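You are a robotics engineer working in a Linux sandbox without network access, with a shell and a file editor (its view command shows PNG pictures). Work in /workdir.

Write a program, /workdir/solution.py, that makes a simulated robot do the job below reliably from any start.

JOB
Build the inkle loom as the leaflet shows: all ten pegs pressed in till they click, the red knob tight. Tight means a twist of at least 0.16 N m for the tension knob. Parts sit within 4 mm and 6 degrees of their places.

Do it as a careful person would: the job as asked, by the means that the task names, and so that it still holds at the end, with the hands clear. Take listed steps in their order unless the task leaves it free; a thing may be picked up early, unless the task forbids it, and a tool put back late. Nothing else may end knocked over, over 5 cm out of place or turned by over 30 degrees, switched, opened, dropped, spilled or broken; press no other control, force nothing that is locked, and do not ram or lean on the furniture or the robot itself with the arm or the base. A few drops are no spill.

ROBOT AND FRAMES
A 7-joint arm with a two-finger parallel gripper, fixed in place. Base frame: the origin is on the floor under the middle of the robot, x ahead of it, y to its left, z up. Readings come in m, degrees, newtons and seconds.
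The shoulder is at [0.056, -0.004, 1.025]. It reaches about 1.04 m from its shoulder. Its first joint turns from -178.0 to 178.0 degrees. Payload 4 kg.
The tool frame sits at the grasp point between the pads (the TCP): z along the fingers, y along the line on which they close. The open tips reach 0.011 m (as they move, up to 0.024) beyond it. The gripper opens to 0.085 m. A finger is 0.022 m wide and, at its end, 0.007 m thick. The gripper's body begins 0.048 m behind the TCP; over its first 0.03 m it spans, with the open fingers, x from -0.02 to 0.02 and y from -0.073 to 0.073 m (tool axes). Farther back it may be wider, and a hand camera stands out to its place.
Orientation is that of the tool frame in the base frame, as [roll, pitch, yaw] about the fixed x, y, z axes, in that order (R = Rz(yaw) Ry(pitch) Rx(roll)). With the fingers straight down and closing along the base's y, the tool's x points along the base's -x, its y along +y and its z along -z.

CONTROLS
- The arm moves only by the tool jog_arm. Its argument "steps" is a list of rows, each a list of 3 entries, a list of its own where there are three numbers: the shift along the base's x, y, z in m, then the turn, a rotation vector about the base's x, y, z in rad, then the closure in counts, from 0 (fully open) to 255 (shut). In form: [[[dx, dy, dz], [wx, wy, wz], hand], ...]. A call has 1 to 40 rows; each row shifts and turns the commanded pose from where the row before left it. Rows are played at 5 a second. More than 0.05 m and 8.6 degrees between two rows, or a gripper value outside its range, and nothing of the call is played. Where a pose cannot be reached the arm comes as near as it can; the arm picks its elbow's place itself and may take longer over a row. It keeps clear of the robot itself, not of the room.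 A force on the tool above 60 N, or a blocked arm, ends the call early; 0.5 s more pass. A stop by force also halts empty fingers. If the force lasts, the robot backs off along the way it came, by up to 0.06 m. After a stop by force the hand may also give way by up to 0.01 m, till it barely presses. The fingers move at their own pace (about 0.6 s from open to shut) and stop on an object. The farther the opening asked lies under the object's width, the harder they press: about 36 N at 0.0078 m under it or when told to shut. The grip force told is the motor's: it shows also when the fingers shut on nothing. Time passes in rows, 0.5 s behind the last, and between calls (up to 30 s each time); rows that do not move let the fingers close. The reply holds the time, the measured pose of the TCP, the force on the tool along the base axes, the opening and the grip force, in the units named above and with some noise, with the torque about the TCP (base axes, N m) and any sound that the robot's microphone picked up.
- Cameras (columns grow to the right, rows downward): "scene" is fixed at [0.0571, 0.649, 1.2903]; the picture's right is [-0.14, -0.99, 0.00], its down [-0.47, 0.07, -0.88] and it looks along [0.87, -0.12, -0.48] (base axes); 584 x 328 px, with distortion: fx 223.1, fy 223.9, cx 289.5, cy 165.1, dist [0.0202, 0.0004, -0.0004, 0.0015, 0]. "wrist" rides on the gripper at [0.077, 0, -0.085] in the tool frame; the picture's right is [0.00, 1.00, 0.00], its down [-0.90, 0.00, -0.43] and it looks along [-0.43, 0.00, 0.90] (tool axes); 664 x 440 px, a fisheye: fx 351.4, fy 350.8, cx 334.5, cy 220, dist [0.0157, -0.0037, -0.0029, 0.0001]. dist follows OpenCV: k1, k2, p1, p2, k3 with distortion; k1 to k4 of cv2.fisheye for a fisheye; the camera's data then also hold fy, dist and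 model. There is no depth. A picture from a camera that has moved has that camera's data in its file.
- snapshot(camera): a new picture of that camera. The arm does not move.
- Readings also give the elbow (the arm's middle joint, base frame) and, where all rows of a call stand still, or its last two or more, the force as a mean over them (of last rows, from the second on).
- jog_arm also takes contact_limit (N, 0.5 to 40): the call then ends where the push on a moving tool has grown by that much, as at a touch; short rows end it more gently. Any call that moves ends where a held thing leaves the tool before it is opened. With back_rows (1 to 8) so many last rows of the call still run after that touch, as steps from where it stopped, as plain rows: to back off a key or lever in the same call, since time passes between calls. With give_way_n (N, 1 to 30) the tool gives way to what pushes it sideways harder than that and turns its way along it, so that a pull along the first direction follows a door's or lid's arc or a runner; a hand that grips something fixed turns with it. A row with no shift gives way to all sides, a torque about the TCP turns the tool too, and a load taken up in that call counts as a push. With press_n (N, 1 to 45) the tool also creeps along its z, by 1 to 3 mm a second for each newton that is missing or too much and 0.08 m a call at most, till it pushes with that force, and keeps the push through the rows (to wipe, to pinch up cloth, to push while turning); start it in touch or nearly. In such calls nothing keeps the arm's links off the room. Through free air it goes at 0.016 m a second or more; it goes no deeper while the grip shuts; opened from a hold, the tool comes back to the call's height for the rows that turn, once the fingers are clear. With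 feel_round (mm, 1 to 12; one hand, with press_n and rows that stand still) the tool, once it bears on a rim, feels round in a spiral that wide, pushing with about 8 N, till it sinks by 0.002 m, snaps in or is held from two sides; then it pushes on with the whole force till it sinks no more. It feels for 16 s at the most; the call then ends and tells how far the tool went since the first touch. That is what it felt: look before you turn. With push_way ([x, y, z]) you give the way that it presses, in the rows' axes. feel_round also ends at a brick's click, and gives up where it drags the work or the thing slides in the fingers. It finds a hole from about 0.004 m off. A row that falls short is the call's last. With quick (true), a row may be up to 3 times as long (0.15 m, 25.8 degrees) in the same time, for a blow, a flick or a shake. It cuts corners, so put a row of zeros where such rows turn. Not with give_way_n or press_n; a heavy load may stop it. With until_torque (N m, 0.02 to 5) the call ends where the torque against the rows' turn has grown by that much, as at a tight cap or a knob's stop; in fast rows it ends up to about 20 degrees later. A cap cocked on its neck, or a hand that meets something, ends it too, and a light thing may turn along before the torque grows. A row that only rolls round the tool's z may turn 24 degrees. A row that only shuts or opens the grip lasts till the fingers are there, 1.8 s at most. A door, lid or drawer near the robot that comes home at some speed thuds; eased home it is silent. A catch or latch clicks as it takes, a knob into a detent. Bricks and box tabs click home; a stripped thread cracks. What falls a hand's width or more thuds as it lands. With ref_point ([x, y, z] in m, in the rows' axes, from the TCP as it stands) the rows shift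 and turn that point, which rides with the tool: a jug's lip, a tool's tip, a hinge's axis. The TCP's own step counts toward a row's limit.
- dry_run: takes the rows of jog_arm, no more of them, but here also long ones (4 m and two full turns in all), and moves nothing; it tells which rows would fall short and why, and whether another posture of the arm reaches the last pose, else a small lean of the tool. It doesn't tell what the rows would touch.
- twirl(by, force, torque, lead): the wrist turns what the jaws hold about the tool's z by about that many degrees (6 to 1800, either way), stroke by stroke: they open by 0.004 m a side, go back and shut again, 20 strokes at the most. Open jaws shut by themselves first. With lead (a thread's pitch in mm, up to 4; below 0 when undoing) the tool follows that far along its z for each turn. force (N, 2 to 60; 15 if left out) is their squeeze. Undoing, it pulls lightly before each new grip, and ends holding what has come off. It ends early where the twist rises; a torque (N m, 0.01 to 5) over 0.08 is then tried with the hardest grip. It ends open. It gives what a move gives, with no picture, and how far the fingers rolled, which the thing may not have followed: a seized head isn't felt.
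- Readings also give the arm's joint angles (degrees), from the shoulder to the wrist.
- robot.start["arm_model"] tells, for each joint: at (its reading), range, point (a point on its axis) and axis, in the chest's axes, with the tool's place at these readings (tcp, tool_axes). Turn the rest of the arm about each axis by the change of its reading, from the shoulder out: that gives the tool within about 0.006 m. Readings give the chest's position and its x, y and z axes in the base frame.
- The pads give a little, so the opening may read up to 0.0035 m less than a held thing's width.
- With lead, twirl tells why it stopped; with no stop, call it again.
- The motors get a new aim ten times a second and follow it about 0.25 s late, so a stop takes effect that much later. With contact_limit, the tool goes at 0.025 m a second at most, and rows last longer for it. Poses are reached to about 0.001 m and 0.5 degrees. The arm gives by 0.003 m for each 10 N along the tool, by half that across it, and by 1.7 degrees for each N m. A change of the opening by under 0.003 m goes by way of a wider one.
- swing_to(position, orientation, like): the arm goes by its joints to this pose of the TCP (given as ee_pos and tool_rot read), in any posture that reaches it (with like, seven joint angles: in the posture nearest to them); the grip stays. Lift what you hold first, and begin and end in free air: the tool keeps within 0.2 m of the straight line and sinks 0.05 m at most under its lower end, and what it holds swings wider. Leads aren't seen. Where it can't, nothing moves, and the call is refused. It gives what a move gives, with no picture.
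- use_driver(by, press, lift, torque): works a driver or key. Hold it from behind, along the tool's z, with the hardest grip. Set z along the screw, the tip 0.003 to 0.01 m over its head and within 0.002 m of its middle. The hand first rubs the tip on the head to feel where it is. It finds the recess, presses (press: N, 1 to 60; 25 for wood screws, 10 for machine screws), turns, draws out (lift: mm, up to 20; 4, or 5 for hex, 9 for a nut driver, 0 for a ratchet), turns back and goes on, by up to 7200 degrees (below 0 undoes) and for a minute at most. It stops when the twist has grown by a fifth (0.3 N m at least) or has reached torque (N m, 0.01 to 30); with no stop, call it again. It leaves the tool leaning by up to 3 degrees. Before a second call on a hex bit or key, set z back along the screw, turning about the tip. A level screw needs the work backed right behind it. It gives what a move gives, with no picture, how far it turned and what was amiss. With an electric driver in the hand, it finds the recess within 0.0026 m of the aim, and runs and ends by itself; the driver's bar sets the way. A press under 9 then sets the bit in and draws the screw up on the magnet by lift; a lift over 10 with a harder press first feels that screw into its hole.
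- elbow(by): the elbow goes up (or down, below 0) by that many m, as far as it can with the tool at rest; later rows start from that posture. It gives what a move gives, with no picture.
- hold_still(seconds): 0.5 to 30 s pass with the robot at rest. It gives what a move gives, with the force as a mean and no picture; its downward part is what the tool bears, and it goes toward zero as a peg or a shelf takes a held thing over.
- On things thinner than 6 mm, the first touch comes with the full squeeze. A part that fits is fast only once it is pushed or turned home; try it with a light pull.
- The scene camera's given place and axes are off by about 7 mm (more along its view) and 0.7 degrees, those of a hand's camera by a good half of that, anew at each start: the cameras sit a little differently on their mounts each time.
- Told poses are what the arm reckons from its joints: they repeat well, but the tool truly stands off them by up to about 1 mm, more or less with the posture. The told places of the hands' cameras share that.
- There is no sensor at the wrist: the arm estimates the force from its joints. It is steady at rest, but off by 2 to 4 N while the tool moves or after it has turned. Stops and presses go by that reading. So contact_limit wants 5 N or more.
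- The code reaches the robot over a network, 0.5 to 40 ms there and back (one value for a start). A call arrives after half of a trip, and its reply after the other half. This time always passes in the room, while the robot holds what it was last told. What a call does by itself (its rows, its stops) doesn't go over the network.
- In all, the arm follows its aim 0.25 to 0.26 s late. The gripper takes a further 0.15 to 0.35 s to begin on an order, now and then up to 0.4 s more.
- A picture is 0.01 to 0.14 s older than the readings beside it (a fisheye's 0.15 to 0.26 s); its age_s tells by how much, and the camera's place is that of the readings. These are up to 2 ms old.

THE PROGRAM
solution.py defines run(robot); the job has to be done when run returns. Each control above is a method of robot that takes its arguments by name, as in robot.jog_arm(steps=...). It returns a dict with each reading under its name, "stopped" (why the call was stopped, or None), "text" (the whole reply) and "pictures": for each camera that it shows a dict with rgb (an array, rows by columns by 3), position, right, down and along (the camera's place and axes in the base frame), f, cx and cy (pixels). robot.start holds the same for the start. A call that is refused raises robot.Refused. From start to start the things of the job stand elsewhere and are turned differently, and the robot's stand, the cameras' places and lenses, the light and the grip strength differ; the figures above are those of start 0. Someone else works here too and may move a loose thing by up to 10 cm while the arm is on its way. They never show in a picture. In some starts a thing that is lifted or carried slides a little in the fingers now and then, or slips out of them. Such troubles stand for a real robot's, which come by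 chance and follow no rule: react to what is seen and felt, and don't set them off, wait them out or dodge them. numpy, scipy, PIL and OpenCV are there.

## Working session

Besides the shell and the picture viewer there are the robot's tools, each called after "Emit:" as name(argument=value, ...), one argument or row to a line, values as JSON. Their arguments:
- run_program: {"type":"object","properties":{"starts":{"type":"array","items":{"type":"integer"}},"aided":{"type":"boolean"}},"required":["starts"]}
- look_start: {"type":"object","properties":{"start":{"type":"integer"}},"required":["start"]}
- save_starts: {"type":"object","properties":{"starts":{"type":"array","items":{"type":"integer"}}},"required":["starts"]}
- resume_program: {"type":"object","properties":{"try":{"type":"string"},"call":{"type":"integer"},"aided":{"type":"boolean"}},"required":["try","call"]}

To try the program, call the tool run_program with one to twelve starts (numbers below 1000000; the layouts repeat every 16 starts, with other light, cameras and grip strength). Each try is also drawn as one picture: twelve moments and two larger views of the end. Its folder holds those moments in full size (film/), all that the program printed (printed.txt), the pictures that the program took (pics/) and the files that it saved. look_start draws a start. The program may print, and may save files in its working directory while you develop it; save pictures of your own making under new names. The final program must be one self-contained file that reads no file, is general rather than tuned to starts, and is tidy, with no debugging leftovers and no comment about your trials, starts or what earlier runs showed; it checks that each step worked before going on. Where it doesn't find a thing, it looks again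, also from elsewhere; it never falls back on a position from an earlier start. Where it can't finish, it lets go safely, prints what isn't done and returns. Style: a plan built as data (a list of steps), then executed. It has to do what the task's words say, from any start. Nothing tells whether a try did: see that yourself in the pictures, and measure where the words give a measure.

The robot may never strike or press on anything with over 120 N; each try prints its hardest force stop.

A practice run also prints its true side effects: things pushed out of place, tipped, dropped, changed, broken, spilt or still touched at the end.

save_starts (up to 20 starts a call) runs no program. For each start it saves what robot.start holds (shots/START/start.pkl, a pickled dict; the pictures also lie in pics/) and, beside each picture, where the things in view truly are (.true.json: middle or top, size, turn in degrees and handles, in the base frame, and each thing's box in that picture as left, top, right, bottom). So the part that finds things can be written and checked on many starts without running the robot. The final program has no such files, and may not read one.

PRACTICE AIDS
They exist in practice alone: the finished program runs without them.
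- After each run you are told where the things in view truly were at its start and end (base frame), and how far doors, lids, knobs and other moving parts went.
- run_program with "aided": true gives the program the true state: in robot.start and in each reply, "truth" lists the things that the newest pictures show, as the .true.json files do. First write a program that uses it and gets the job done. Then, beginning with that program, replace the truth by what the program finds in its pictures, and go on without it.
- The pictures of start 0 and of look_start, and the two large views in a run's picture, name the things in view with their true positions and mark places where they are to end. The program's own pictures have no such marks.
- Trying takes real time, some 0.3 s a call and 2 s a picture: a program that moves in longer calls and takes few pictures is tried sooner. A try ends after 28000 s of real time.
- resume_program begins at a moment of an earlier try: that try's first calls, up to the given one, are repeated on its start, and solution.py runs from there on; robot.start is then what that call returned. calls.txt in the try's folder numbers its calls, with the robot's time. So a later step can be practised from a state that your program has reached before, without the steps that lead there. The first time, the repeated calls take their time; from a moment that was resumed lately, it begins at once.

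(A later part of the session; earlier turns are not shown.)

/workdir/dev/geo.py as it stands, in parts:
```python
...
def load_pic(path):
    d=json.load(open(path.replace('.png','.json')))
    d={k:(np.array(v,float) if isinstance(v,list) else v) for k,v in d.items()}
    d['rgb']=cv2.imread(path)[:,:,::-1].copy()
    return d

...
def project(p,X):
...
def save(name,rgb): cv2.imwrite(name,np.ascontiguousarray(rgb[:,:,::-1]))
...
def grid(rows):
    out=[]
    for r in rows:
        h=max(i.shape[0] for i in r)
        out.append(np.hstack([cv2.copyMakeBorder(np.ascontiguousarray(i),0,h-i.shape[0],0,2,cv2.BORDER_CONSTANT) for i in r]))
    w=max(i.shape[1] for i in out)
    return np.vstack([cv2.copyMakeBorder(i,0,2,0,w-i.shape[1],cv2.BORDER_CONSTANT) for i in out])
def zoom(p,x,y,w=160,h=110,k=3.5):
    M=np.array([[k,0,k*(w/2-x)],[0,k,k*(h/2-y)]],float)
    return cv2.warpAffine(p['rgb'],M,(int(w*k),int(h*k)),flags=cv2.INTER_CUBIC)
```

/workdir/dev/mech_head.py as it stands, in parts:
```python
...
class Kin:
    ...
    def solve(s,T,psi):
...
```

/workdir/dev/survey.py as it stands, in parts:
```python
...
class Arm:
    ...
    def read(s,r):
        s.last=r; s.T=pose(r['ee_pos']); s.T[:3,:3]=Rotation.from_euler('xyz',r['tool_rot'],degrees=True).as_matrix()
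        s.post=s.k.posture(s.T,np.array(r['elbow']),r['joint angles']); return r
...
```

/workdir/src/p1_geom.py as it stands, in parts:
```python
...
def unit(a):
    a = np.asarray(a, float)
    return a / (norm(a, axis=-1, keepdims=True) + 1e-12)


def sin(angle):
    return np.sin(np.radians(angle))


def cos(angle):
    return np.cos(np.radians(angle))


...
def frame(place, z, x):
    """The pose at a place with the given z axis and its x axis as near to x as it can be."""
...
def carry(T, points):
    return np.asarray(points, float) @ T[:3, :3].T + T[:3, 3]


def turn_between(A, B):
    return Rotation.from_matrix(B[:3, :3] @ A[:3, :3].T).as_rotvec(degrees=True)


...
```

```bash
cd /workdir; cat > dev/data.py <<'EOF'
import pickle,glob,cv2,numpy as np,sys
sys.path.insert(0,'/workdir/dev')
def survey(start):
    f=sorted(glob.glob('/workdir/runs/01[45]_start%d/survey.pkl'%start))[-1]
    P=pickle.load(open(f,'rb'))
    for p in P:
        p['pic']['rgb']=cv2.imdecode(p['pic']['rgb'],1)
        for k,v in p['pic'].items():
            if isinstance(v,(list,tuple)): p['pic'][k]=np.array(v,float)
    return {p['tag']:p for p in P}
STARTS=[0,4,7,8,10,12,14]
U=np.array([1,-1,0])/2**.5; V=np.array([1,1,0])/2**.5
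def truth(S):
    out={}
    for p in S.values():
        for t in p['truth']: out[t['name'] if t['name']!='warp peg' else 'peg %.2f %.2f'%tuple(t['centre'][:2])]=t
    return out
def basepos(S):
    b=np.array(truth(S)['brass washer']['centre'])-0.01*U+0.15*V; b[2]=0.751; return b
EOF
cat > tmp/a.py <<'EOF'
import sys; sys.path.insert(0,'dev')
from data import *; import geo
rows=[]
for s in [0,4,8,10,12,14]:
    S=survey(s); b=basepos(S); u,v=b@U,b@V
    ims=[geo.top(S[t]['pic'],u+a,u+c,v-0.30,v+0.2,0.76,res=0.0013,grid=0) for t,a,c in (('left',-0.5,-0.15),('mid',-0.15,0.17),('right',0.17,0.6))]
    rows.append(np.hstack(ims))
    if s==0: print([ (k,t['size'],np.round([(np.array(t['centre'])-b)@U,(np.array(t['centre'])-b)@V,t['centre'][2]],3)) for k,t in truth(S).items() if 'peg' not in k]); print({k:v for k,v in S['mid']['pic'].items() if k!='rgb'})
geo.save('tmp/m.png',geo.grid([rows[0:2],rows[2:4],rows[4:6]]))
EOF
python tmp/a.py
```

```text
[('short post', [0.04, 0.114, 0.015], array([ 0.24 , -0.154,  0.758])), ('tall post', [0.04, 0.234, 0.015], array([ 0.454, -0.086,  0.756])), ('medium post', [0.04, 0.154, 0.015], array([ 0.311, -0.098,  0.758])), ('tension block', [0.066, 0.094, 0.022], array([-0.129, -0.202,  0.762])), ('brass washer', [0.028, 0.028, 0.002], array([ 0.01, -0.15,  0.76])), ('tension knob', [0.032, 0.032, 0.016], array([ 0.158, -0.224,  0.753]))]
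{'position': array([0.6547, 0.1448, 1.1099]), 'right': array([ 0.7045, -0.7097, -0.0018]), 'down': array([-7.097e-01, -7.045e-01, -7.000e-04]), 'along': array([-7.0e-04,  1.7e-03, -1.0e+00]), 'f': 351.4, 'cx': 334.5, 'cy': 220.0, 'fy': 350.8, 'dist': array([ 0.0157, -0.0037, -0.0029,  0.0001]), 'model': 'fisheye', 'age_s': 0.232}
```

View /workdir/tmp/m.png

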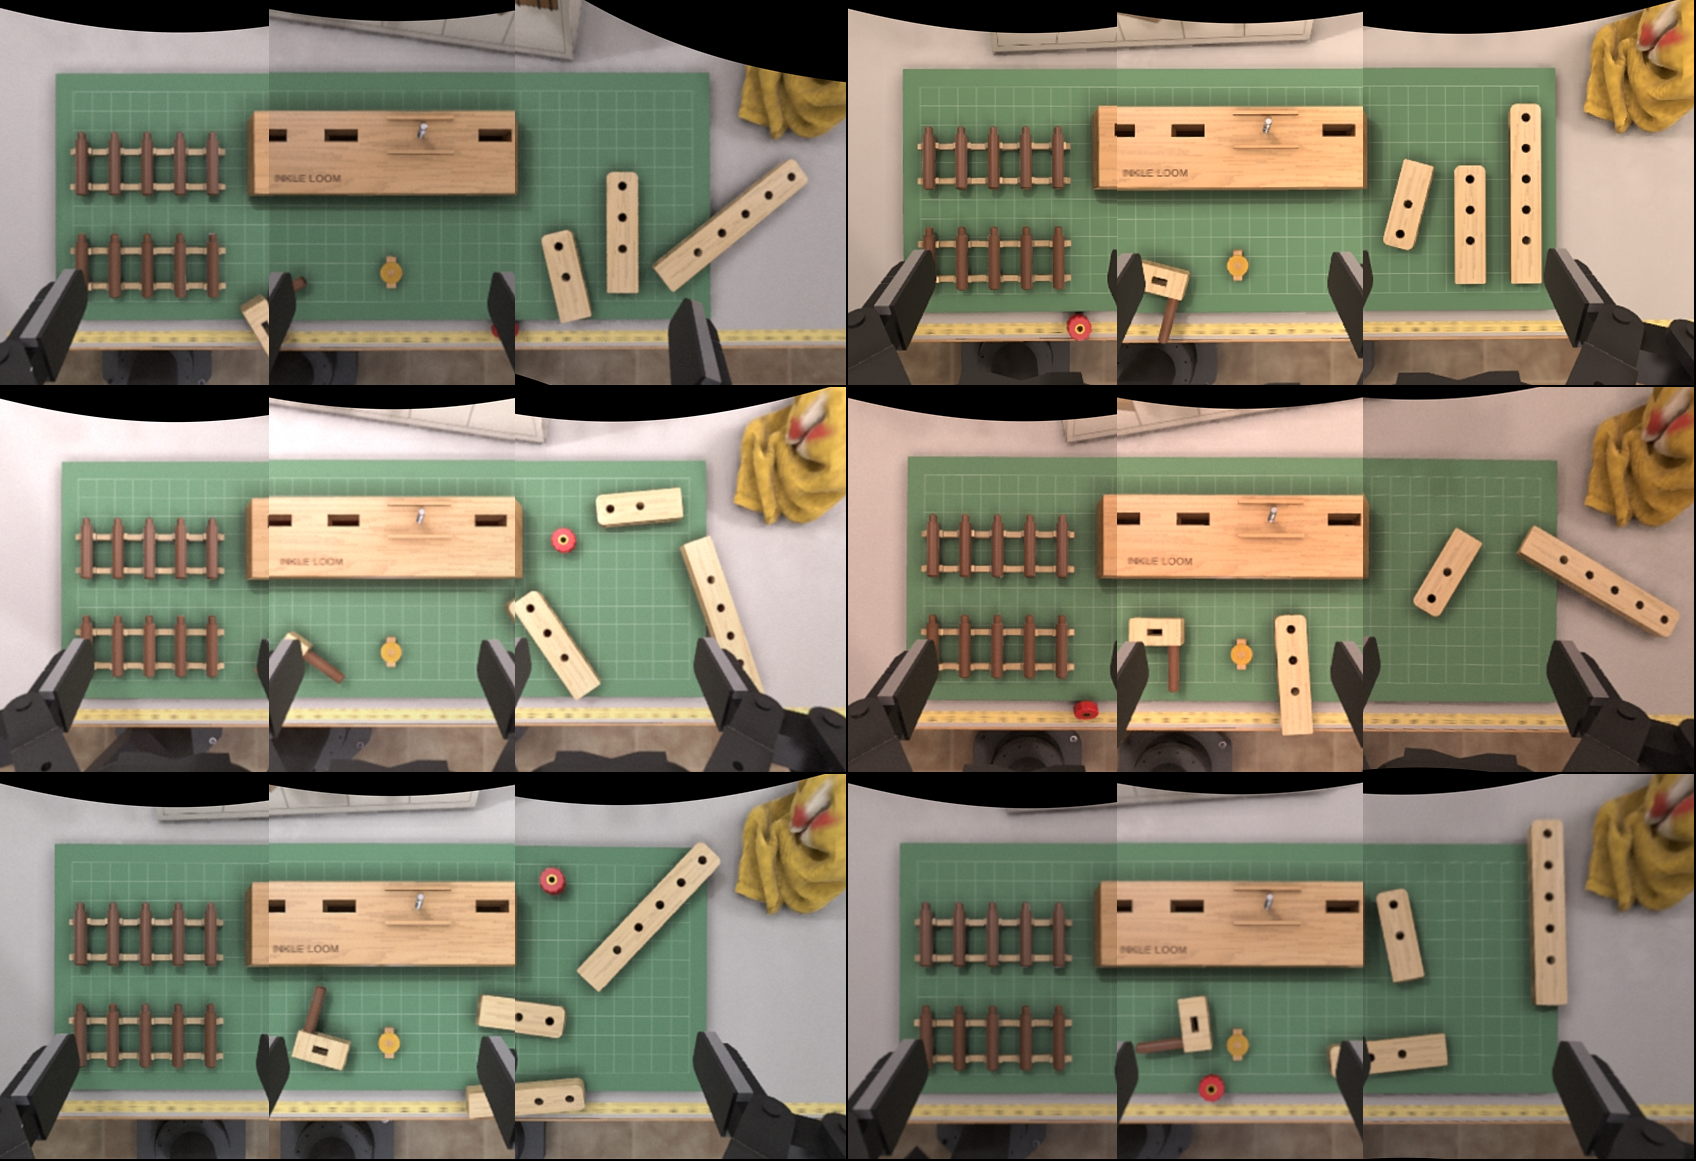

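```bash
cd /workdir; cat > tmp/a.py <<'EOF'
import sys; sys.path.insert(0,'dev')
from data import *; import geo
np.set_printoptions(precision=2,suppress=True,linewidth=200)
from collections import defaultdict
D=defaultdict(list)
def col(p,X,r=1):
    uv=geo.project(p,X)
    if not(5<uv[0]<658 and 5<uv[1]<285): return None
    x,y=np.round(uv).astype(int); return np.median(p['rgb'][y-r:y+r+1,x-r:x+r+1].reshape(-1,3),0)
for s in STARTS:
    S=survey(s); b=basepos(S); T=truth(S)
    for tag,q in S.items():
        p=q['pic']; im=p['rgb'].astype(float)+4
        g=(im[...,1]>im[...,0]*1.08)&(im[...,1]>im[...,2]*1.08)&(im[...,1]>40)
        m=np.median(im[g],0); D['mat'].append(np.r_[np.log(m[0]/m[1]),np.log(m[2]/m[1]),np.log(m[1]/128)])
        pts={'base':b+[0,0,0.034]-0.02*V,'table':b+0.47*U-0.1*V-[0,0,0.011],'table2':b+0.115*V-[0,0,0.011]-0.25*U,'tape':b-0.237*V-[0,0,0.011]+0.32*U}
        for k,t in T.items():
            c=np.array(t['centre']); a=np.radians(t['yaw']); ex=np.array([np.cos(a),np.sin(a),0]); ey=np.array([-np.sin(a),np.cos(a),0])
            if 'post' in k: pts[k]=c-ey*(t['size'][1]/2-0.025)+[0,0,0.007]
            elif 'peg' in k: pts[k]=c+[0,0,0.005]
            elif 'washer' in k: pts[k]=c+0.009*U
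            elif 'knob' in k and t['tilt']==0: pts[k]=c+0.011*U+[0,0,0.006]
            elif 'block' in k: pts[k]=c+ey*0.03+ex*0.02+[0,0,0.011]
        for k,X in pts.items():
            c=col(p,X)
            if c is not None:
                l=np.log((c+4)/m); D['post' if 'post' in k else 'peg' if 'peg' in k else k].append([l[0]-l[1],l[2]-l[1],l[1]])
for k,v in D.items(): print(k.ljust(14),len(v),*[np.percentile(np.array(v)[:,i],[3,15,50,85,97]) for i in range(3)])
EOF
python tmp/a.py
```

```text
Traceback (most recent call last):
  File "/workdir/tmp/a.py", line 18, in <module>
    c=np.array(t['centre']); a=np.radians(t['yaw']); ex=np.array([np.cos(a),np.sin(a),0]); ey=np.array([-np.sin(a),np.cos(a),0])
                                          ~^^^^^^^
KeyError: 'yaw'
```

```bash
cd /workdir; sed -i "s/t\['yaw'\]/t.get('yaw',0)/" tmp/a.py; python tmp/a.py; python -c "
import sys; sys.path.insert(0,'dev')
from data import *
for k,t in truth(survey(10)).items():
    if 'peg' not in k: print(t)"
```

```text
mat            140 [-0.31 -0.28 -0.23 -0.19 -0.15] [-0.32 -0.32 -0.23 -0.21 -0.21] [-0.24 -0.13  0.04  0.17  0.26]
base           74 [0.42 0.45 0.51 0.53 0.54] [-0.1  -0.09 -0.05 -0.01  0.01] [0.13 0.18 0.25 0.3  0.33]
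table          53 [0.28 0.29 0.32 0.36 0.44] [-0.02  0.01  0.22  0.23  0.24] [-0.02  0.26  0.33  0.4   0.44]
table2         49 [-0.02 -0.01  0.    0.2   0.39] [-0.02 -0.01  0.    0.05  0.17] [0.05 0.07 0.11 0.2  0.29]
post           139 [0.27 0.3  0.42 0.44 0.45] [-0.01  0.    0.02  0.05  0.07] [0.23 0.32 0.38 0.44 0.52]
peg            336 [0.06 0.48 0.56 0.59 0.61] [-0.02  0.03  0.07  0.11  0.15] [-1.   -0.59 -0.42 -0.26 -0.07]
brass washer   60 [-0.01  0.25  0.51  0.54  0.56] [-0.57 -0.55 -0.44 -0.09 -0.  ] [-0.71 -0.06  0.14  0.34  0.4 ]
tape           29 [0.29 0.29 0.38 0.4  0.41] [-0.19 -0.18 -0.15 -0.05  0.17] [0.31 0.34 0.41 0.44 0.47]
tension block  46 [0.3  0.34 0.42 0.43 0.44] [-0.01  0.    0.02  0.04  0.06] [0.13 0.35 0.41 0.46 0.48]
tension knob   25 [-0.    0.3   1.13  1.38  1.45] [-0.03  0.    0.28  0.31  0.32] [-0.81 -0.73 -0.47 -0.05  0.01]
{'name': 'short post', 'centre': [0.87, 0.122, 0.758], 'size': [0.04, 0.114, 0.015], 'yaw': 105.0, 'tilt': 0, 'foot_top_z': [0.751, 0.766]}
{'name': 'tall post', 'centre': [1.007, -0.031, 0.755], 'size': [0.04, 0.234, 0.015], 'yaw': -163.0, 'tilt': 4, 'foot_top_z': [0.74, 0.77]}
{'name': 'medium post', 'centre': [0.635, 0.171, 0.758], 'size': [0.04, 0.154, 0.015], 'yaw': -41.0, 'tilt': 0, 'foot_top_z': [0.751, 0.766]}
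{'name': 'tension block', 'centre': [0.527, 0.315, 0.762], 'size': [0.066, 0.094, 0.022], 'yaw': -45.0, 'tilt': 0, 'foot_top_z': [0.751, 0.773]}
{'name': 'brass washer', 'centre': [0.604, 0.237, 0.76], 'size': [0.028, 0.028, 0.002], 'yaw': -45.0, 'tilt': 0, 'foot_top_z': [0.759, 0.761]}
{'name': 'tension knob', 'centre': [0.412, 0.324, 0.753], 'size': [0.032, 0.032, 0.016], 'yaw': 112.0, 'tilt': 43, 'foot_top_z': [0.732, 0.774]}
```

```bash
cd /workdir; cat > tmp/a.py <<'EOF'
import sys; sys.path.insert(0,'dev')
from data import *; import geo
rows=[]
for name,k in (('tension knob',3.5),('brass washer',3.5)):
  for v in (' 0',' 1'):
    r=[]
    for s in STARTS:
        S=survey(s); p=S[name+v]['pic']; x,y=geo.project(p,np.array(truth(S)[name]['centre']))
        r.append(geo.zoom(p,x,y,68,60,k))
    rows.append(r)
    if name=='brass washer': break
r=[]
for f,x,y in (('runs/004_start1/pics/039_wrist.png',65,280),('runs/006_start13/pics/056_wrist.png',335,280),('runs/006_start13/pics/034_wrist.png',335,283),('runs/004_start1/pics/033_wrist.png',360,200)):
    r.append(geo.zoom(geo.load_pic(f),x,y,140,120,3))
geo.save('tmp/m.png',geo.grid(rows+[r]))
EOF
python tmp/a.py
```

```text
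(no output)
```

View /workdir/tmp/m.png

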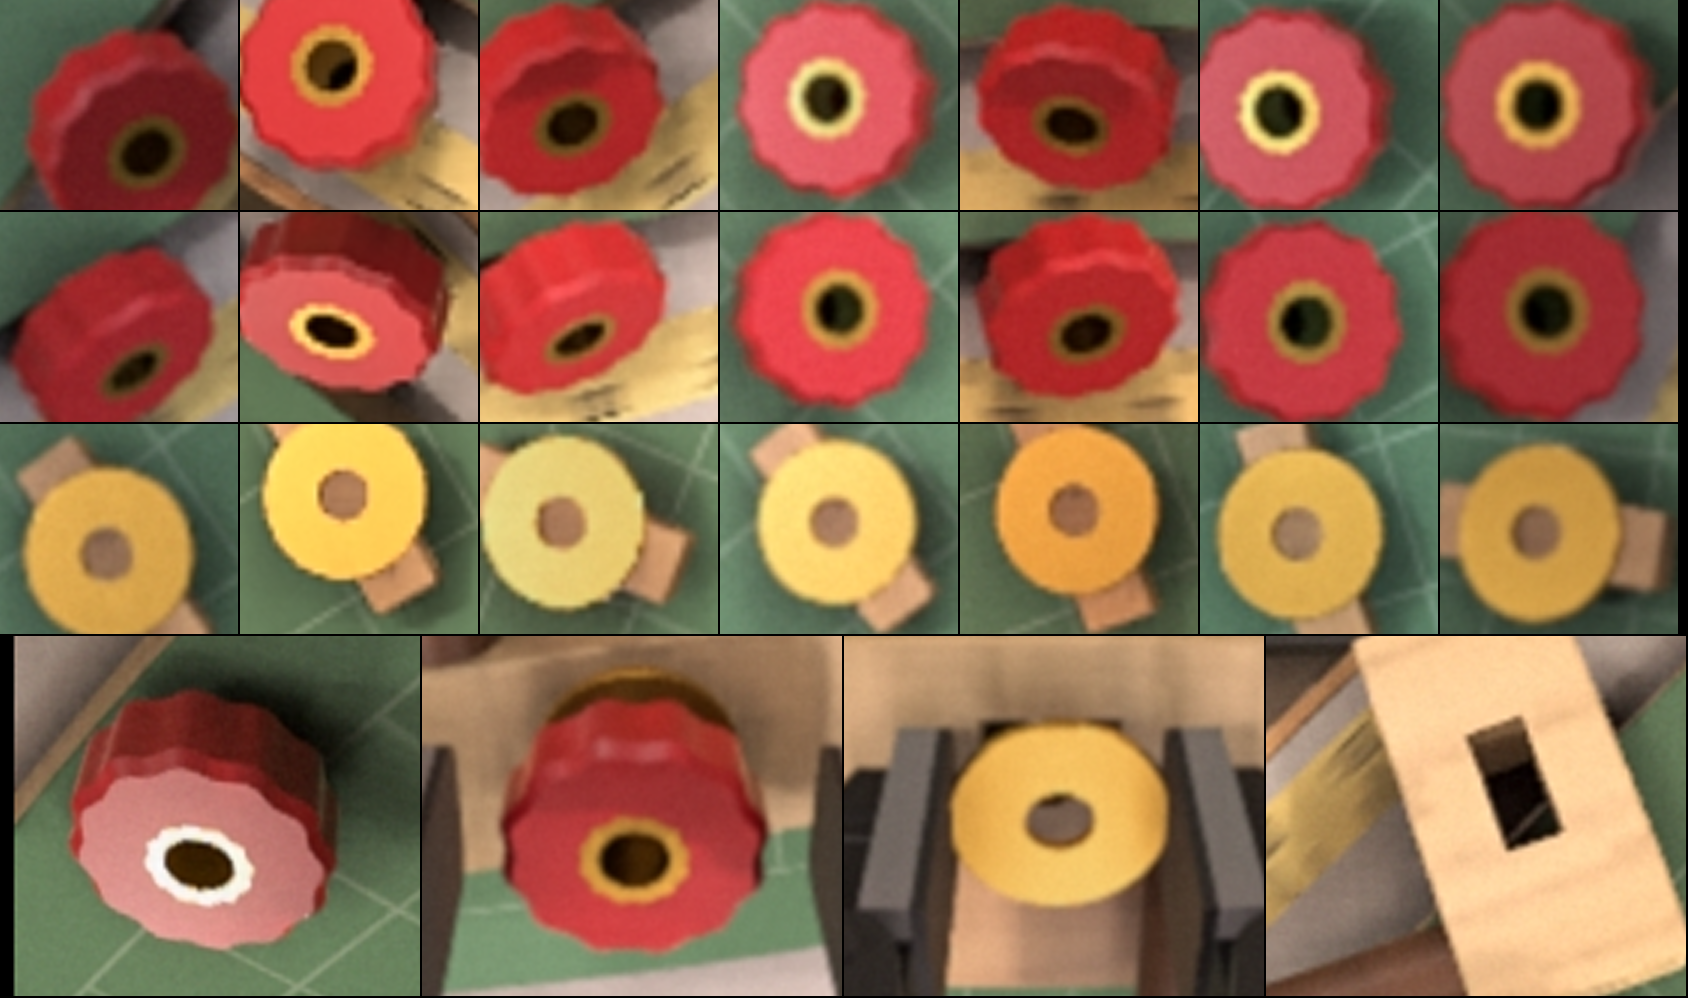

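```bash
cd /workdir; cat > src/p2_parts.py <<'EOF'

# ---------------------------------------------------------------- the kit, as drawn in the leaflet

MAT_SIZE = (0.850, 0.320, 0.011)
BASE_HEIGHT = 0.034
STUD = np.array([0.046, 0.020, 0.032])
MORTISE_X = {"short post": -0.135, "tall post": -0.050, "medium post": 0.135}
MORTISE_Y = 0.020
MORTISE_DEPTH = 0.026
POST_LENGTH = {"short post": 0.114, "medium post": 0.154, "tall post": 0.234}
POST_FACE = 0.0075
TENON = 0.011


def peg_holes(name):
    """How far each hole of a post is from its foot."""
    return np.arange(0.056, POST_LENGTH[name], 0.040)


def rectangle(x0, x1, y0, y1):
    return np.array([(x0, y0), (x1, y0), (x1, y1), (x0, y1)])


def arc(x, y, radius, start=0, end=360, pieces=24):
    angles = np.linspace(start, end, pieces + 1)[:pieces + (end - start < 360)]
    return np.stack([x + radius * cos(angles), y + radius * sin(angles)], -1)


def box_points(low, high, pitch):
    """Points spread over the faces of a box."""
    axes = [np.linspace(a, b, int(np.ceil((b - a) / pitch)) + 1) for a, b in zip(low, high)]
    points = np.stack(np.meshgrid(*axes), -1).reshape(-1, 3)
    return points[(np.isclose(points, low) | np.isclose(points, high)).any(-1)]


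class Shape:
    """A part in its own frame: edges for the camera to match and boxes that hide things and take up room.

    An edge point is a row of place, direction, the two face normals beside it and whether a dark hole lies beyond.
    """

    def __init__(self, pitch, round_about=None):
        self.pitch, self.round_about = pitch, round_about
        self.edges = np.zeros((0, 13))
        self.rods, self.boxes = [], []

    def line(self, a, b, face, side, dark=0):
        n = max(1, round(norm(b - a) / self.pitch))
        rows = [np.r_[a + (b - a) * (i + 0.5) / n, unit(b - a), face, side, dark] for i in range(n)]
        self.edges = np.vstack([self.edges, rows])

    def ring(self, outline, z, face=Z, walled=True, dark=0, place=np.eye(4)):
        """A flat outline, given anticlockwise. Where it is walled, it also shows when only its wall is in view."""
        corners = carry(place, np.c_[outline, np.full(len(outline), z)])
        up, face = place[:3, 2], place[:3, :3] @ face
        for a, b in zip(corners, np.roll(corners, -1, 0)):
            wall = unit(np.cross(b - a, up))
            self.line(*((b, a) if dark else (a, b)), face, wall if walled else face, dark)
        return self

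    def hole(self, outline, z, face=Z, dark=1):
        return self.ring(outline, z, face, walled=False, dark=dark)

    def prism(self, outline, low, high):
        return self.ring(outline, high).ring(outline, low, -Z).box((*outline.min(0), low), (*outline.max(0), high))

    def rod(self, a, b, radius, ends=(-1, 1), solid=True):
        a, b = np.array(a, float), np.array(b, float)
        self.rods.append((a, b, radius))
        for end in ends:
            place = frame(b if end > 0 else a, b - a, X)
            self.ring(arc(0, 0, radius, pieces=16), 0, Z * end, place=place)
        girth = radius * (1 - np.abs(unit(b - a)))
        return self.box(np.minimum(a, b) - girth, np.maximum(a, b) + girth) if solid else self

    def box(self, low, high):
        self.boxes.append((np.array(low, float), np.array(high, float)))
        return self

    def points(self):
        return np.vstack([box_points(low, high, 0.008) for low, high in self.boxes])

    def seen_from(self, eye):
        """The edge points that face an eye, given in the part's frame, with the outlines of the rods."""
        sight = unit(eye - self.edges[:, :3])
        facing = np.maximum((sight * self.edges[:, 6:9]).sum(-1), (sight * self.edges[:, 9:12]).sum(-1))
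        rows = [self.edges[facing > 0.08]]
        for a, b, radius in self.rods:
            along = unit(b - a)
            to_eye = eye - a - along * ((eye - a) @ along)
            lean = radius / norm(to_eye)
            for hand in (-1, 1):
                out = unit(to_eye) * lean + hand * np.cross(along, unit(to_eye)) * np.sqrt(1 - lean ** 2)
                spots = np.linspace(a, b, round(norm(b - a) / self.pitch) + 2)[1:-1] + out * radius
                rows.append(np.c_[spots, np.tile(np.r_[along, out, out, 0], (len(spots), 1))])
        rows = np.vstack(rows)
        return rows[~self.hides(eye, rows[:, :3], 0.0025)]

    def hides(self, eye, points, inset):
        """Which points lie behind the part, its boxes made smaller by inset."""
        hidden = np.zeros(len(points), bool)
        way = points - eye + 1e-9
        for low, high in self.boxes:
            cut = np.minimum(inset, (high - low) / 2.2)
            a, b = (low + cut - eye) / way, (high - cut - eye) / way
            enter, leave = np.minimum(a, b).max(-1), np.maximum(a, b).min(-1)
            hidden |= (enter < leave) & (enter < 1) & (leave > 0)
        return hidden


def make_shapes():
    """The mat and the base have their origin on top, a post at its foot and a peg at its shoulder."""
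    shapes = {"mat": Shape(0.012).ring(rectangle(*np.outer(MAT_SIZE[:2], (-0.5, 0.5)).ravel()), 0, walled=False)}
    base = shapes["base"] = Shape(0.003).prism(rectangle(-0.175, 0.175, -0.05, 0.05), -BASE_HEIGHT, 0)
    base.pitch = 0.0012
    for x in MORTISE_X.values():
        base.hole(rectangle(x - 0.0204, x + 0.0204, MORTISE_Y - 0.0079, MORTISE_Y + 0.0079), 0)
    base.box(STUD * (1, 1, 0) - (0.004, 0.004, 0), STUD + (0.004, 0.004, 0))
    block = shapes["block"] = Shape(0.002).prism(rectangle(-0.033, 0.033, -0.017, 0.017), -0.011, 0.011)
    block.rod((0.022, -0.017, 0), (0.022, -0.077, 0), 0.007, ends=(1,))
    block.pitch = 0.001
    for way in (1, -1):
        block.hole(rectangle(-0.0095, 0.0095, -0.0045, 0.0045), 0.011 * way, Z * way)
    shapes["washer"] = Shape(0.002, round_about=2).prism(arc(0, 0, 0.014, pieces=40), -0.001, 0.001)
    shapes["knob"] = Shape(0.002, round_about=2).prism(arc(0, 0, 0.0155, pieces=40), -0.008, 0.008)
    shapes["knob"].rod(-0.008 * Z, 0.008 * Z, 0.0157, ends=(), solid=False)
    for way in (1, -1):
        shapes["washer"].ring(arc(0, 0, 0.0045), 0.001 * way, Z * way, walled=False)
        shapes["knob"].hole(arc(0, 0, 0.004), 0.008 * way, Z * way)
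        shapes["knob"].ring(arc(0, 0, 0.0065), 0.008 * way, Z * way, walled=False)
    for name, length in POST_LENGTH.items():
        outline = np.vstack([[(-0.02, 0), (0.02, 0)], arc(0.01, length - 0.01, 0.01, 0, 90, 4),
                             arc(-0.01, length - 0.01, 0.01, 90, 180, 4)])
        shapes[name] = Shape(0.002).prism(outline, -POST_FACE, POST_FACE)
        for y in peg_holes(name):
            shapes[name].hole(arc(0, y, 0.0055), POST_FACE)
    shapes["peg"] = Shape(0.0015, round_about=1).rod(-0.070 * Y, 0 * Y, 0.007).rod(0 * Y, TENON * Y, 0.005, ends=(1,))
    return shapes


SHAPES = make_shapes()


def fingertip(width):
    """How far the fingertips reach beyond the tool's origin at an opening."""
    return np.sqrt(0.0575 ** 2 - (width / 2 - 0.0055) ** 2) - 0.033


def finger_boxes(width):
    """The gripper at an opening, as boxes in the tool's frame."""
    pad, tip = width / 2, fingertip(width)
    one_side = [((-0.011, pad, tip - 0.0375), (0.011, pad + 0.0075, tip)),
                ((-0.0135, pad, tip - 0.045), (0.0135, pad + 0.017, tip - 0.022)),
                ((-0.0195, pad, tip - 0.062), (0.0195, pad + 0.031, tip - 0.042)),
                ((-0.0195, 0, -0.095), (0.0195, max(0.064, pad + 0.031), -0.050))]
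    mirrored = [((x0, -y1, z0), (x1, -y0, z1)) for (x0, y0, z0), (x1, y1, z1) in one_side]
    return [(np.array(low), np.array(high)) for low, high in one_side + mirrored]


WRIST_POINTS = np.vstack([box_points(low, high, 0.013) for low, high in [
    ((-0.053, -0.040, -0.140), (0.040, 0.040, -0.070)),
    ((0.040, -0.025, -0.150), (0.097, 0.025, -0.073)),
    ((-0.046, -0.046, -0.350), (0.046, 0.046, -0.140))]])


def hand_points(width):
    return np.vstack([WRIST_POINTS] + [box_points(low, high, 0.008) for low, high in finger_boxes(width)])

EOF
cat > src/p3_vision.py <<'EOF'

# ---------------------------------------------------------------- seeing

# Logarithms of red over green, blue over green and green, all against the mat's colour; then their spreads.
COLOURS = {
    "mat": ((0.0, 0.0, -0.1), (0.10, 0.10, 0.8)),
    "table": ((0.31, 0.22, 0.2), (0.07, 0.06, 0.6)),
    "wood": ((0.46, -0.01, 0.3), (0.07, 0.06, 0.25)),
    "brown": ((0.57, 0.07, -0.55), (0.09, 0.09, 0.3)),
    "brass": ((0.50, -0.48, 0.2), (0.14, 0.14, 0.4)),
    "red": ((1.20, 0.28, -0.5), (0.28, 0.12, 0.5)),
    "dark": ((0.35, 0.10, -1.7), (0.40, 0.40, 0.4)),
}


def resample(image, pixels):
    pixels = np.asarray(pixels, np.float32)
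    return cv2.remap(image, pixels[..., 0], pixels[..., 1], cv2.INTER_LINEAR)


def greenish(rgb):
    return (rgb[..., 1] > 1.08 * rgb[..., 0] + 2) & (rgb[..., 1] > 1.08 * rgb[..., 2] + 2) & (rgb[..., 1] > 40)


class Camera:
    """What is learnt about the wrist camera: how it really sits on its mount and how it shows the mat."""

    def __init__(self):
        self.correction = np.eye(4)
        self.green = None


class Picture:
    def __init__(self, data, tool, width, camera):
        self.rgb = cv2.GaussianBlur(np.asarray(data["rgb"], np.float32), (0, 0), 0.6)
        self.told = frame(data["position"], np.array(data["along"]), np.array(data["right"]))
        self.focus, self.centre = np.array([data["f"], data["fy"]]), np.array([data["cx"], data["cy"]])
        self.bend = np.r_[data["dist"][::-1], 1]
        self.tool, self.width, self.camera = tool, width, camera
        self.classes = None
        self.mask_fingers()

    @property
    def pose(self):
        return self.told @ self.camera.correction

    def lens(self, points):
        """The pixels of points given in the camera's frame."""
        off = norm(points[..., :2], axis=-1, keepdims=True) + 1e-12
        angle = np.arctan2(off, points[..., 2:])
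        return points[..., :2] / off * angle * np.polyval(self.bend, angle ** 2) * self.focus + self.centre

    def project(self, points):
        return self.lens(carry(inv(self.pose), points))

    def mask_fingers(self):
        self.free = np.zeros(self.rgb.shape[:2], np.float32)
        self.free[2:-2, 2:-2] = 1
        for low, high in finger_boxes(self.width):
            pixels = self.project(carry(self.tool, box_points(low - 0.0007, high + 0.0007, 0.01)))
            cv2.fillConvexPoly(self.free, cv2.convexHull(pixels.round().astype(np.int32)), 0)

    def colour(self, *names):
        """For each pixel, how likely it is to be of one of these colours."""
        if self.classes is None:
            green = greenish(self.rgb) & (self.free > 0)
            if green.sum() > 8000 or self.camera.green is None:
                self.camera.green = np.median(self.rgb[green], 0) if green.any() else np.full(3, 128.0)
            logs = np.log((self.rgb + 4) / (self.camera.green + 4))
            tone = np.stack([logs[..., 0] - logs[..., 1], logs[..., 2] - logs[..., 1], logs[..., 1]], -1)
            odds = {name: (1 + (((tone - mean) / spread) ** 2).sum(-1) / 4) ** -4
                    for name, (mean, spread) in COLOURS.items()}
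            total = sum(odds.values()) + 0.002
            self.classes = {name: (value / total).astype(np.float32) for name, value in odds.items()}
        return sum(self.classes[name] for name in names)

    def match(self, shape, T, reach, others=()):
        """Finds the picture's edges near those of a shape at T.

        Gives the edge points in the shape's frame, their image normals, the pixels found and their weights.
        """
        eye = self.pose[:3, 3]
        rows = shape.seen_from(carry(inv(T), eye))
        points = carry(T, rows[:, :3])
        pixels = self.project(points)
        along = self.project(points + rows[:, 3:6] @ T[:3, :3].T * 1e-4) - pixels
        normals = unit(along) @ [[0, 1], [-1, 0]] * np.where(rows[:, 8:9] < 0, -1, 1)
        shown = np.ones(len(rows), bool)
        for other, place in others:
            shown &= ~other.hides(carry(inv(place), eye), carry(inv(place), points), -0.001)
        if len(rows):
            shown &= resample(self.free, pixels[:, None] + normals[:, None] * [[-1.5], [0], [1.5]]).min(-1) > 0.99
        rows, pixels, normals = rows[shown], pixels[shown], normals[shown]
        if len(rows) < 6:
            return np.zeros((0, 3)), np.zeros((0, 2)), np.zeros((0, 2)), np.zeros(0)
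        steps = np.arange(-reach - 4, reach + 4.1, 0.5)
        lines = pixels[:, None] + normals[:, None] * steps[:, None]
        aside = normals[:, None, ::-1] * (0.8, -0.8)
        profile = (resample(self.rgb, lines + aside) + resample(self.rgb, lines - aside)) / 2
        change, steps = profile[:, 2:] - profile[:, :-2], steps[1:-1]
        strength = norm(change, axis=-1)
        strength[(rows[:, 12:] > 0) & (change.sum(-1) > 0)] = 0
        index = np.arange(len(rows))
        grid = np.stack(np.meshgrid(*[np.arange(-reach, reach + 0.1, 1)] * 2), -1).reshape(-1, 2)
        grid = grid[norm(grid, axis=-1) <= reach]
        slots = np.round((grid @ normals.T - steps[0]) * 2).astype(int)
        support = (strength / (strength + 25))[index, slots].mean(-1) - 0.02 * (norm(grid, axis=-1) / (reach + 1)) ** 2
        expected = normals @ grid[support.argmax()]
        peaks = np.zeros_like(strength)
        middle = strength[:, 1:-1]
        peaks[:, 1:-1] = middle * (middle >= strength[:, :-2]) * (middle > strength[:, 2:])
        best = (peaks * np.exp(-0.5 * ((steps - expected[:, None]) / min(2.5, 1.2 + reach / 4)) ** 2)).argmax(-1)
        best = best.clip(1, len(steps) - 2)
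        before, top, after = (strength[index, best + k] for k in (-1, 0, 1))
        found = steps[best] + 0.25 * (after - before) / np.maximum(2 * top - before - after, 1e-3)
        weights = np.clip((peaks[index, best] - 4) / 20, 0, 1) * (np.abs(found - expected) < 4)
        return rows[:, :3], normals, pixels + normals * found[:, None], weights

    def misfit(self, T, points, normals, pixels):
        """Pixel distances of matched points, with their slopes by the shape's pose and by the camera's."""
        relative = inv(self.pose) @ T
        seen = carry(relative, points)
        here = self.lens(seen)
        slope = np.stack([((self.lens(seen + 1e-5 * axis) - here) * normals).sum(-1) / 1e-5 for axis in np.eye(3)], -1)
        own = slope @ relative[:3, :3]
        return (((here - pixels) * normals).sum(-1), np.c_[own, np.radians(np.cross(points, own))],
                -np.c_[slope, np.radians(np.cross(seen, slope))])


@dataclass
class Fit:
    pose: np.ndarray
    support: float
    count: int


def fit(shape, start, pictures, slack, reaches=(8, 4, 2, 1), others=(), calibrate=False):
    """Moves a shape from start till its edges lie on those of the pictures.

    slack is how far it is expected to move along and about its own axes. With calibrate, the camera's place on
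    its mount is found along with it.
    """
    T, camera = start.copy(), pictures[0].camera
    stiffness = 1 / np.r_[slack, np.multiply((0.004,) * 3 + (0.5,) * 3, 1 if calibrate else 1e-6)] ** 2
    if shape.round_about is not None:
        stiffness[3 + shape.round_about] = 1e6
    errors = weights = np.zeros(0)
    for reach in reaches:
        matches = [picture.match(shape, T, reach, others) for picture in pictures]
        weights = np.concatenate([match[3] for match in matches])
        for width in (reach + 2, reach / 2 + 1, reach / 4 + 0.5, reach / 8 + 0.4):
            parts = [picture.misfit(T, *match[:3]) for picture, match in zip(pictures, matches)]
            errors = np.concatenate([part[0] for part in parts])
            slopes = np.vstack([np.c_[part[1], part[2]] for part in parts])
            trust = weights / (1 + (errors / width) ** 2) ** 2 * 0.3
            moved = inv(start) @ T
            drift = np.r_[moved[:3, 3], turn_between(np.eye(4), moved), np.zeros(6)]
            step = -np.linalg.solve(slopes.T * trust @ slopes + np.diag(stiffness),
                                    slopes.T * trust @ errors + stiffness * drift)
            T = T @ pose(step[:3], step[3:6])
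            if calibrate:
                camera.correction = camera.correction @ pose(step[6:9], step[9:])
    on_edge = np.minimum(1, 3 * weights) * (np.abs(errors) < 1.2)
    return Fit(T, on_edge.sum() / max(len(on_edge), 1), len(on_edge))

EOF
cat > dev/vis.py <<'EOF'
import sys; sys.path.insert(0,'/workdir/dev')
from data import *
import geo
for f in ('p0_head','p1_geom','p2_parts','p3_vision'): exec(open('/workdir/src/%s.py'%f).read())
np.set_printoptions(precision=2,suppress=True,linewidth=200)
def pics(S,cam): return {k:Picture(q['pic'],q['T'],q['width'],cam) for k,q in S.items()}
def overlay(p,items,k=2,crop=None,reach=1):
    im=cv2.resize(p.rgb.clip(0,255).astype(np.uint8),None,fx=k,fy=k,interpolation=cv2.INTER_CUBIC)
    e=cv2.resize(p.free,None,fx=k,fy=k,interpolation=cv2.INTER_NEAREST); im[cv2.Canny((e*255).astype(np.uint8),50,100)>0]=(0,120,255)
    allp=[]
    for shape,T in items:
        pts,n,px,w=p.match(shape,T,reach); pr=p.project(carry(T,pts)); allp.append(pr)
        for a,b,ww in zip(pr,px,w):
            ok=np.linalg.norm(a-b)<1.2 and ww>0.1
            cv2.circle(im,tuple(np.round(((a+0.5)*k-0.5)*8).astype(int)),7,(0,255,255) if ok else (255,0,255),-1,cv2.LINE_AA,3)
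    if crop:
        P=np.vstack(allp); c=(P.min(0)+P.max(0))/2*k if len(P) else np.array([332,220])*k
        im=cv2.getRectSubPix(im,crop,tuple(map(float,c)))
    return im
def uvz(x): return np.array([x@U,x@V,x[2]])
def yaw(T): return np.degrees(np.arctan2(T[1,0],T[0,0]))
EOF
cat > tmp/a.py <<'EOF'
exec(open('dev/vis.py').read())
import time
out=[]
for s in STARTS:
    S=survey(s); cam=Camera(); P=pics(S,cam); b=basepos(S)
    T=pose(b+[0,0,0.034],Z*-45); views=[P[k] for k in ('mid','cal0','cal1','cal2','cal3')]
    t=time.time()
    f=fit(SHAPES['base'],T,views,(0.02,0.02,0.02,0.01,0.01,3),(14,8,4,2,1,1),calibrate=True)
    print(s,'d',uvz(f.pose[:3,3]-T[:3,3])*1000,round(yaw(f.pose),2),round(f.support,2),f.count,'cam',cam.correction[:3,3]*1000,turn_between(np.eye(4),cam.correction),round(time.time()-t,1))
    print('   ',*[(lambda g:'%s %.2f'%(uvz(g.pose[:3,3]-f.pose[:3,3])*1000,g.support))(fit(SHAPES['base'],f.pose,[v],(0.02,0.02,0.02,0.01,0.01,3),(4,2,1))) for v in views])
    for v in views: v.mask_fingers()
    if s==8: out=[overlay(v,[(SHAPES['base'],f.pose)],1.3) for v in views[1:]]
geo.save('tmp/m.png',geo.grid([out[:2],out[2:]]))
EOF
python tmp/a.py
```

```text
0 d [-1.51  0.92  1.67] -45.08 0.84 2699 cam [-0.14 -5.52 -1.55] [-0.22 -0.08  0.06] 0.2
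    [-1.19  0.16  0.04] 0.99 [-0.65 -0.04  0.37] 0.94 [-0.71 -0.32  0.69] 0.97 [ 2.29 -0.03 -1.39] 0.96 [ 0.92 -0.    0.5 ] 0.98
4 d [-0.67  1.16  0.36] -44.48 0.91 2862 cam [ 1.39  4.77 -6.22] [ 0.15  0.34 -0.24] 0.2
    [-0.87 -0.04  0.28] 1.00 [-0.31  0.02  0.41] 0.97 [ 0.06 -0.31 -0.01] 0.95 [-1.03  0.06 -0.96] 0.97 [ 0.44 -0.07 -0.17] 0.98
7 d [-0.69  1.49 -3.18] -45.33 0.94 2740 cam [5.42 1.65 1.58] [ 0.23 -0.09  0.61] 0.2
    [-0.02  0.38 -0.46] 0.98 [ 0.1  -0.02 -0.39] 0.95 [-0.38  0.33 -1.03] 1.00 [-0.22 -0.04 -0.23] 0.97 [-0.22  0.09  1.01] 0.96
8 d [-1.82 -0.36 -2.08] -44.76 0.87 2817 cam [ -0.18   1.34 -12.69] [-0.39  0.   -0.21] 0.2
    [-0.19  0.1   0.01] 0.92 [ 0.58 -0.03  0.44] 0.96 [-0.14  0.08 -0.45] 0.94 [ 0.89 -0.31  0.53] 0.94 [ 0.18 -0.04  0.01] 0.99
10 d [0.64 0.19 0.27] -44.25 0.86 2853 cam [-1.61  5.03 -5.62] [ 0.43  0.22 -0.91] 0.2
    [ 0.25 -0.17  0.53] 0.99 [ 0.14  0.09 -0.57] 0.97 [-0.23 -0.03  0.12] 0.88 [ 0.77  0.07 -0.64] 0.96 [-0.41 -0.06  0.39] 0.96
12 d [0.48 0.32 0.08] -44.59 0.84 2706 cam [ 2.22 -3.84 -2.01] [-0.76  0.51 -0.51] 0.2
    [-0.06  0.23 -0.41] 1.00 [ 0.13 -0.14  0.72] 0.80 [ 0.01 -0.04 -0.21] 0.92 [ 1.9  -0.17  0.06] 0.90 [-0.03 -0.17 -0.12] 1.00
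14 d [-0.19  0.6  -1.28] -44.21 0.61 2699 cam [-1.17 -2.71  5.63] [-0.21  0.65 -0.32] 0.3
    [-0.42  0.18 -0.84] 0.97 [-0.06 -0.03  0.25] 0.89 [ 0.46  0.69 -0.93] 0.91 [ 1.02 -1.82 -2.55] 0.95 [ 0.3  -0.01  0.26] 0.93
```

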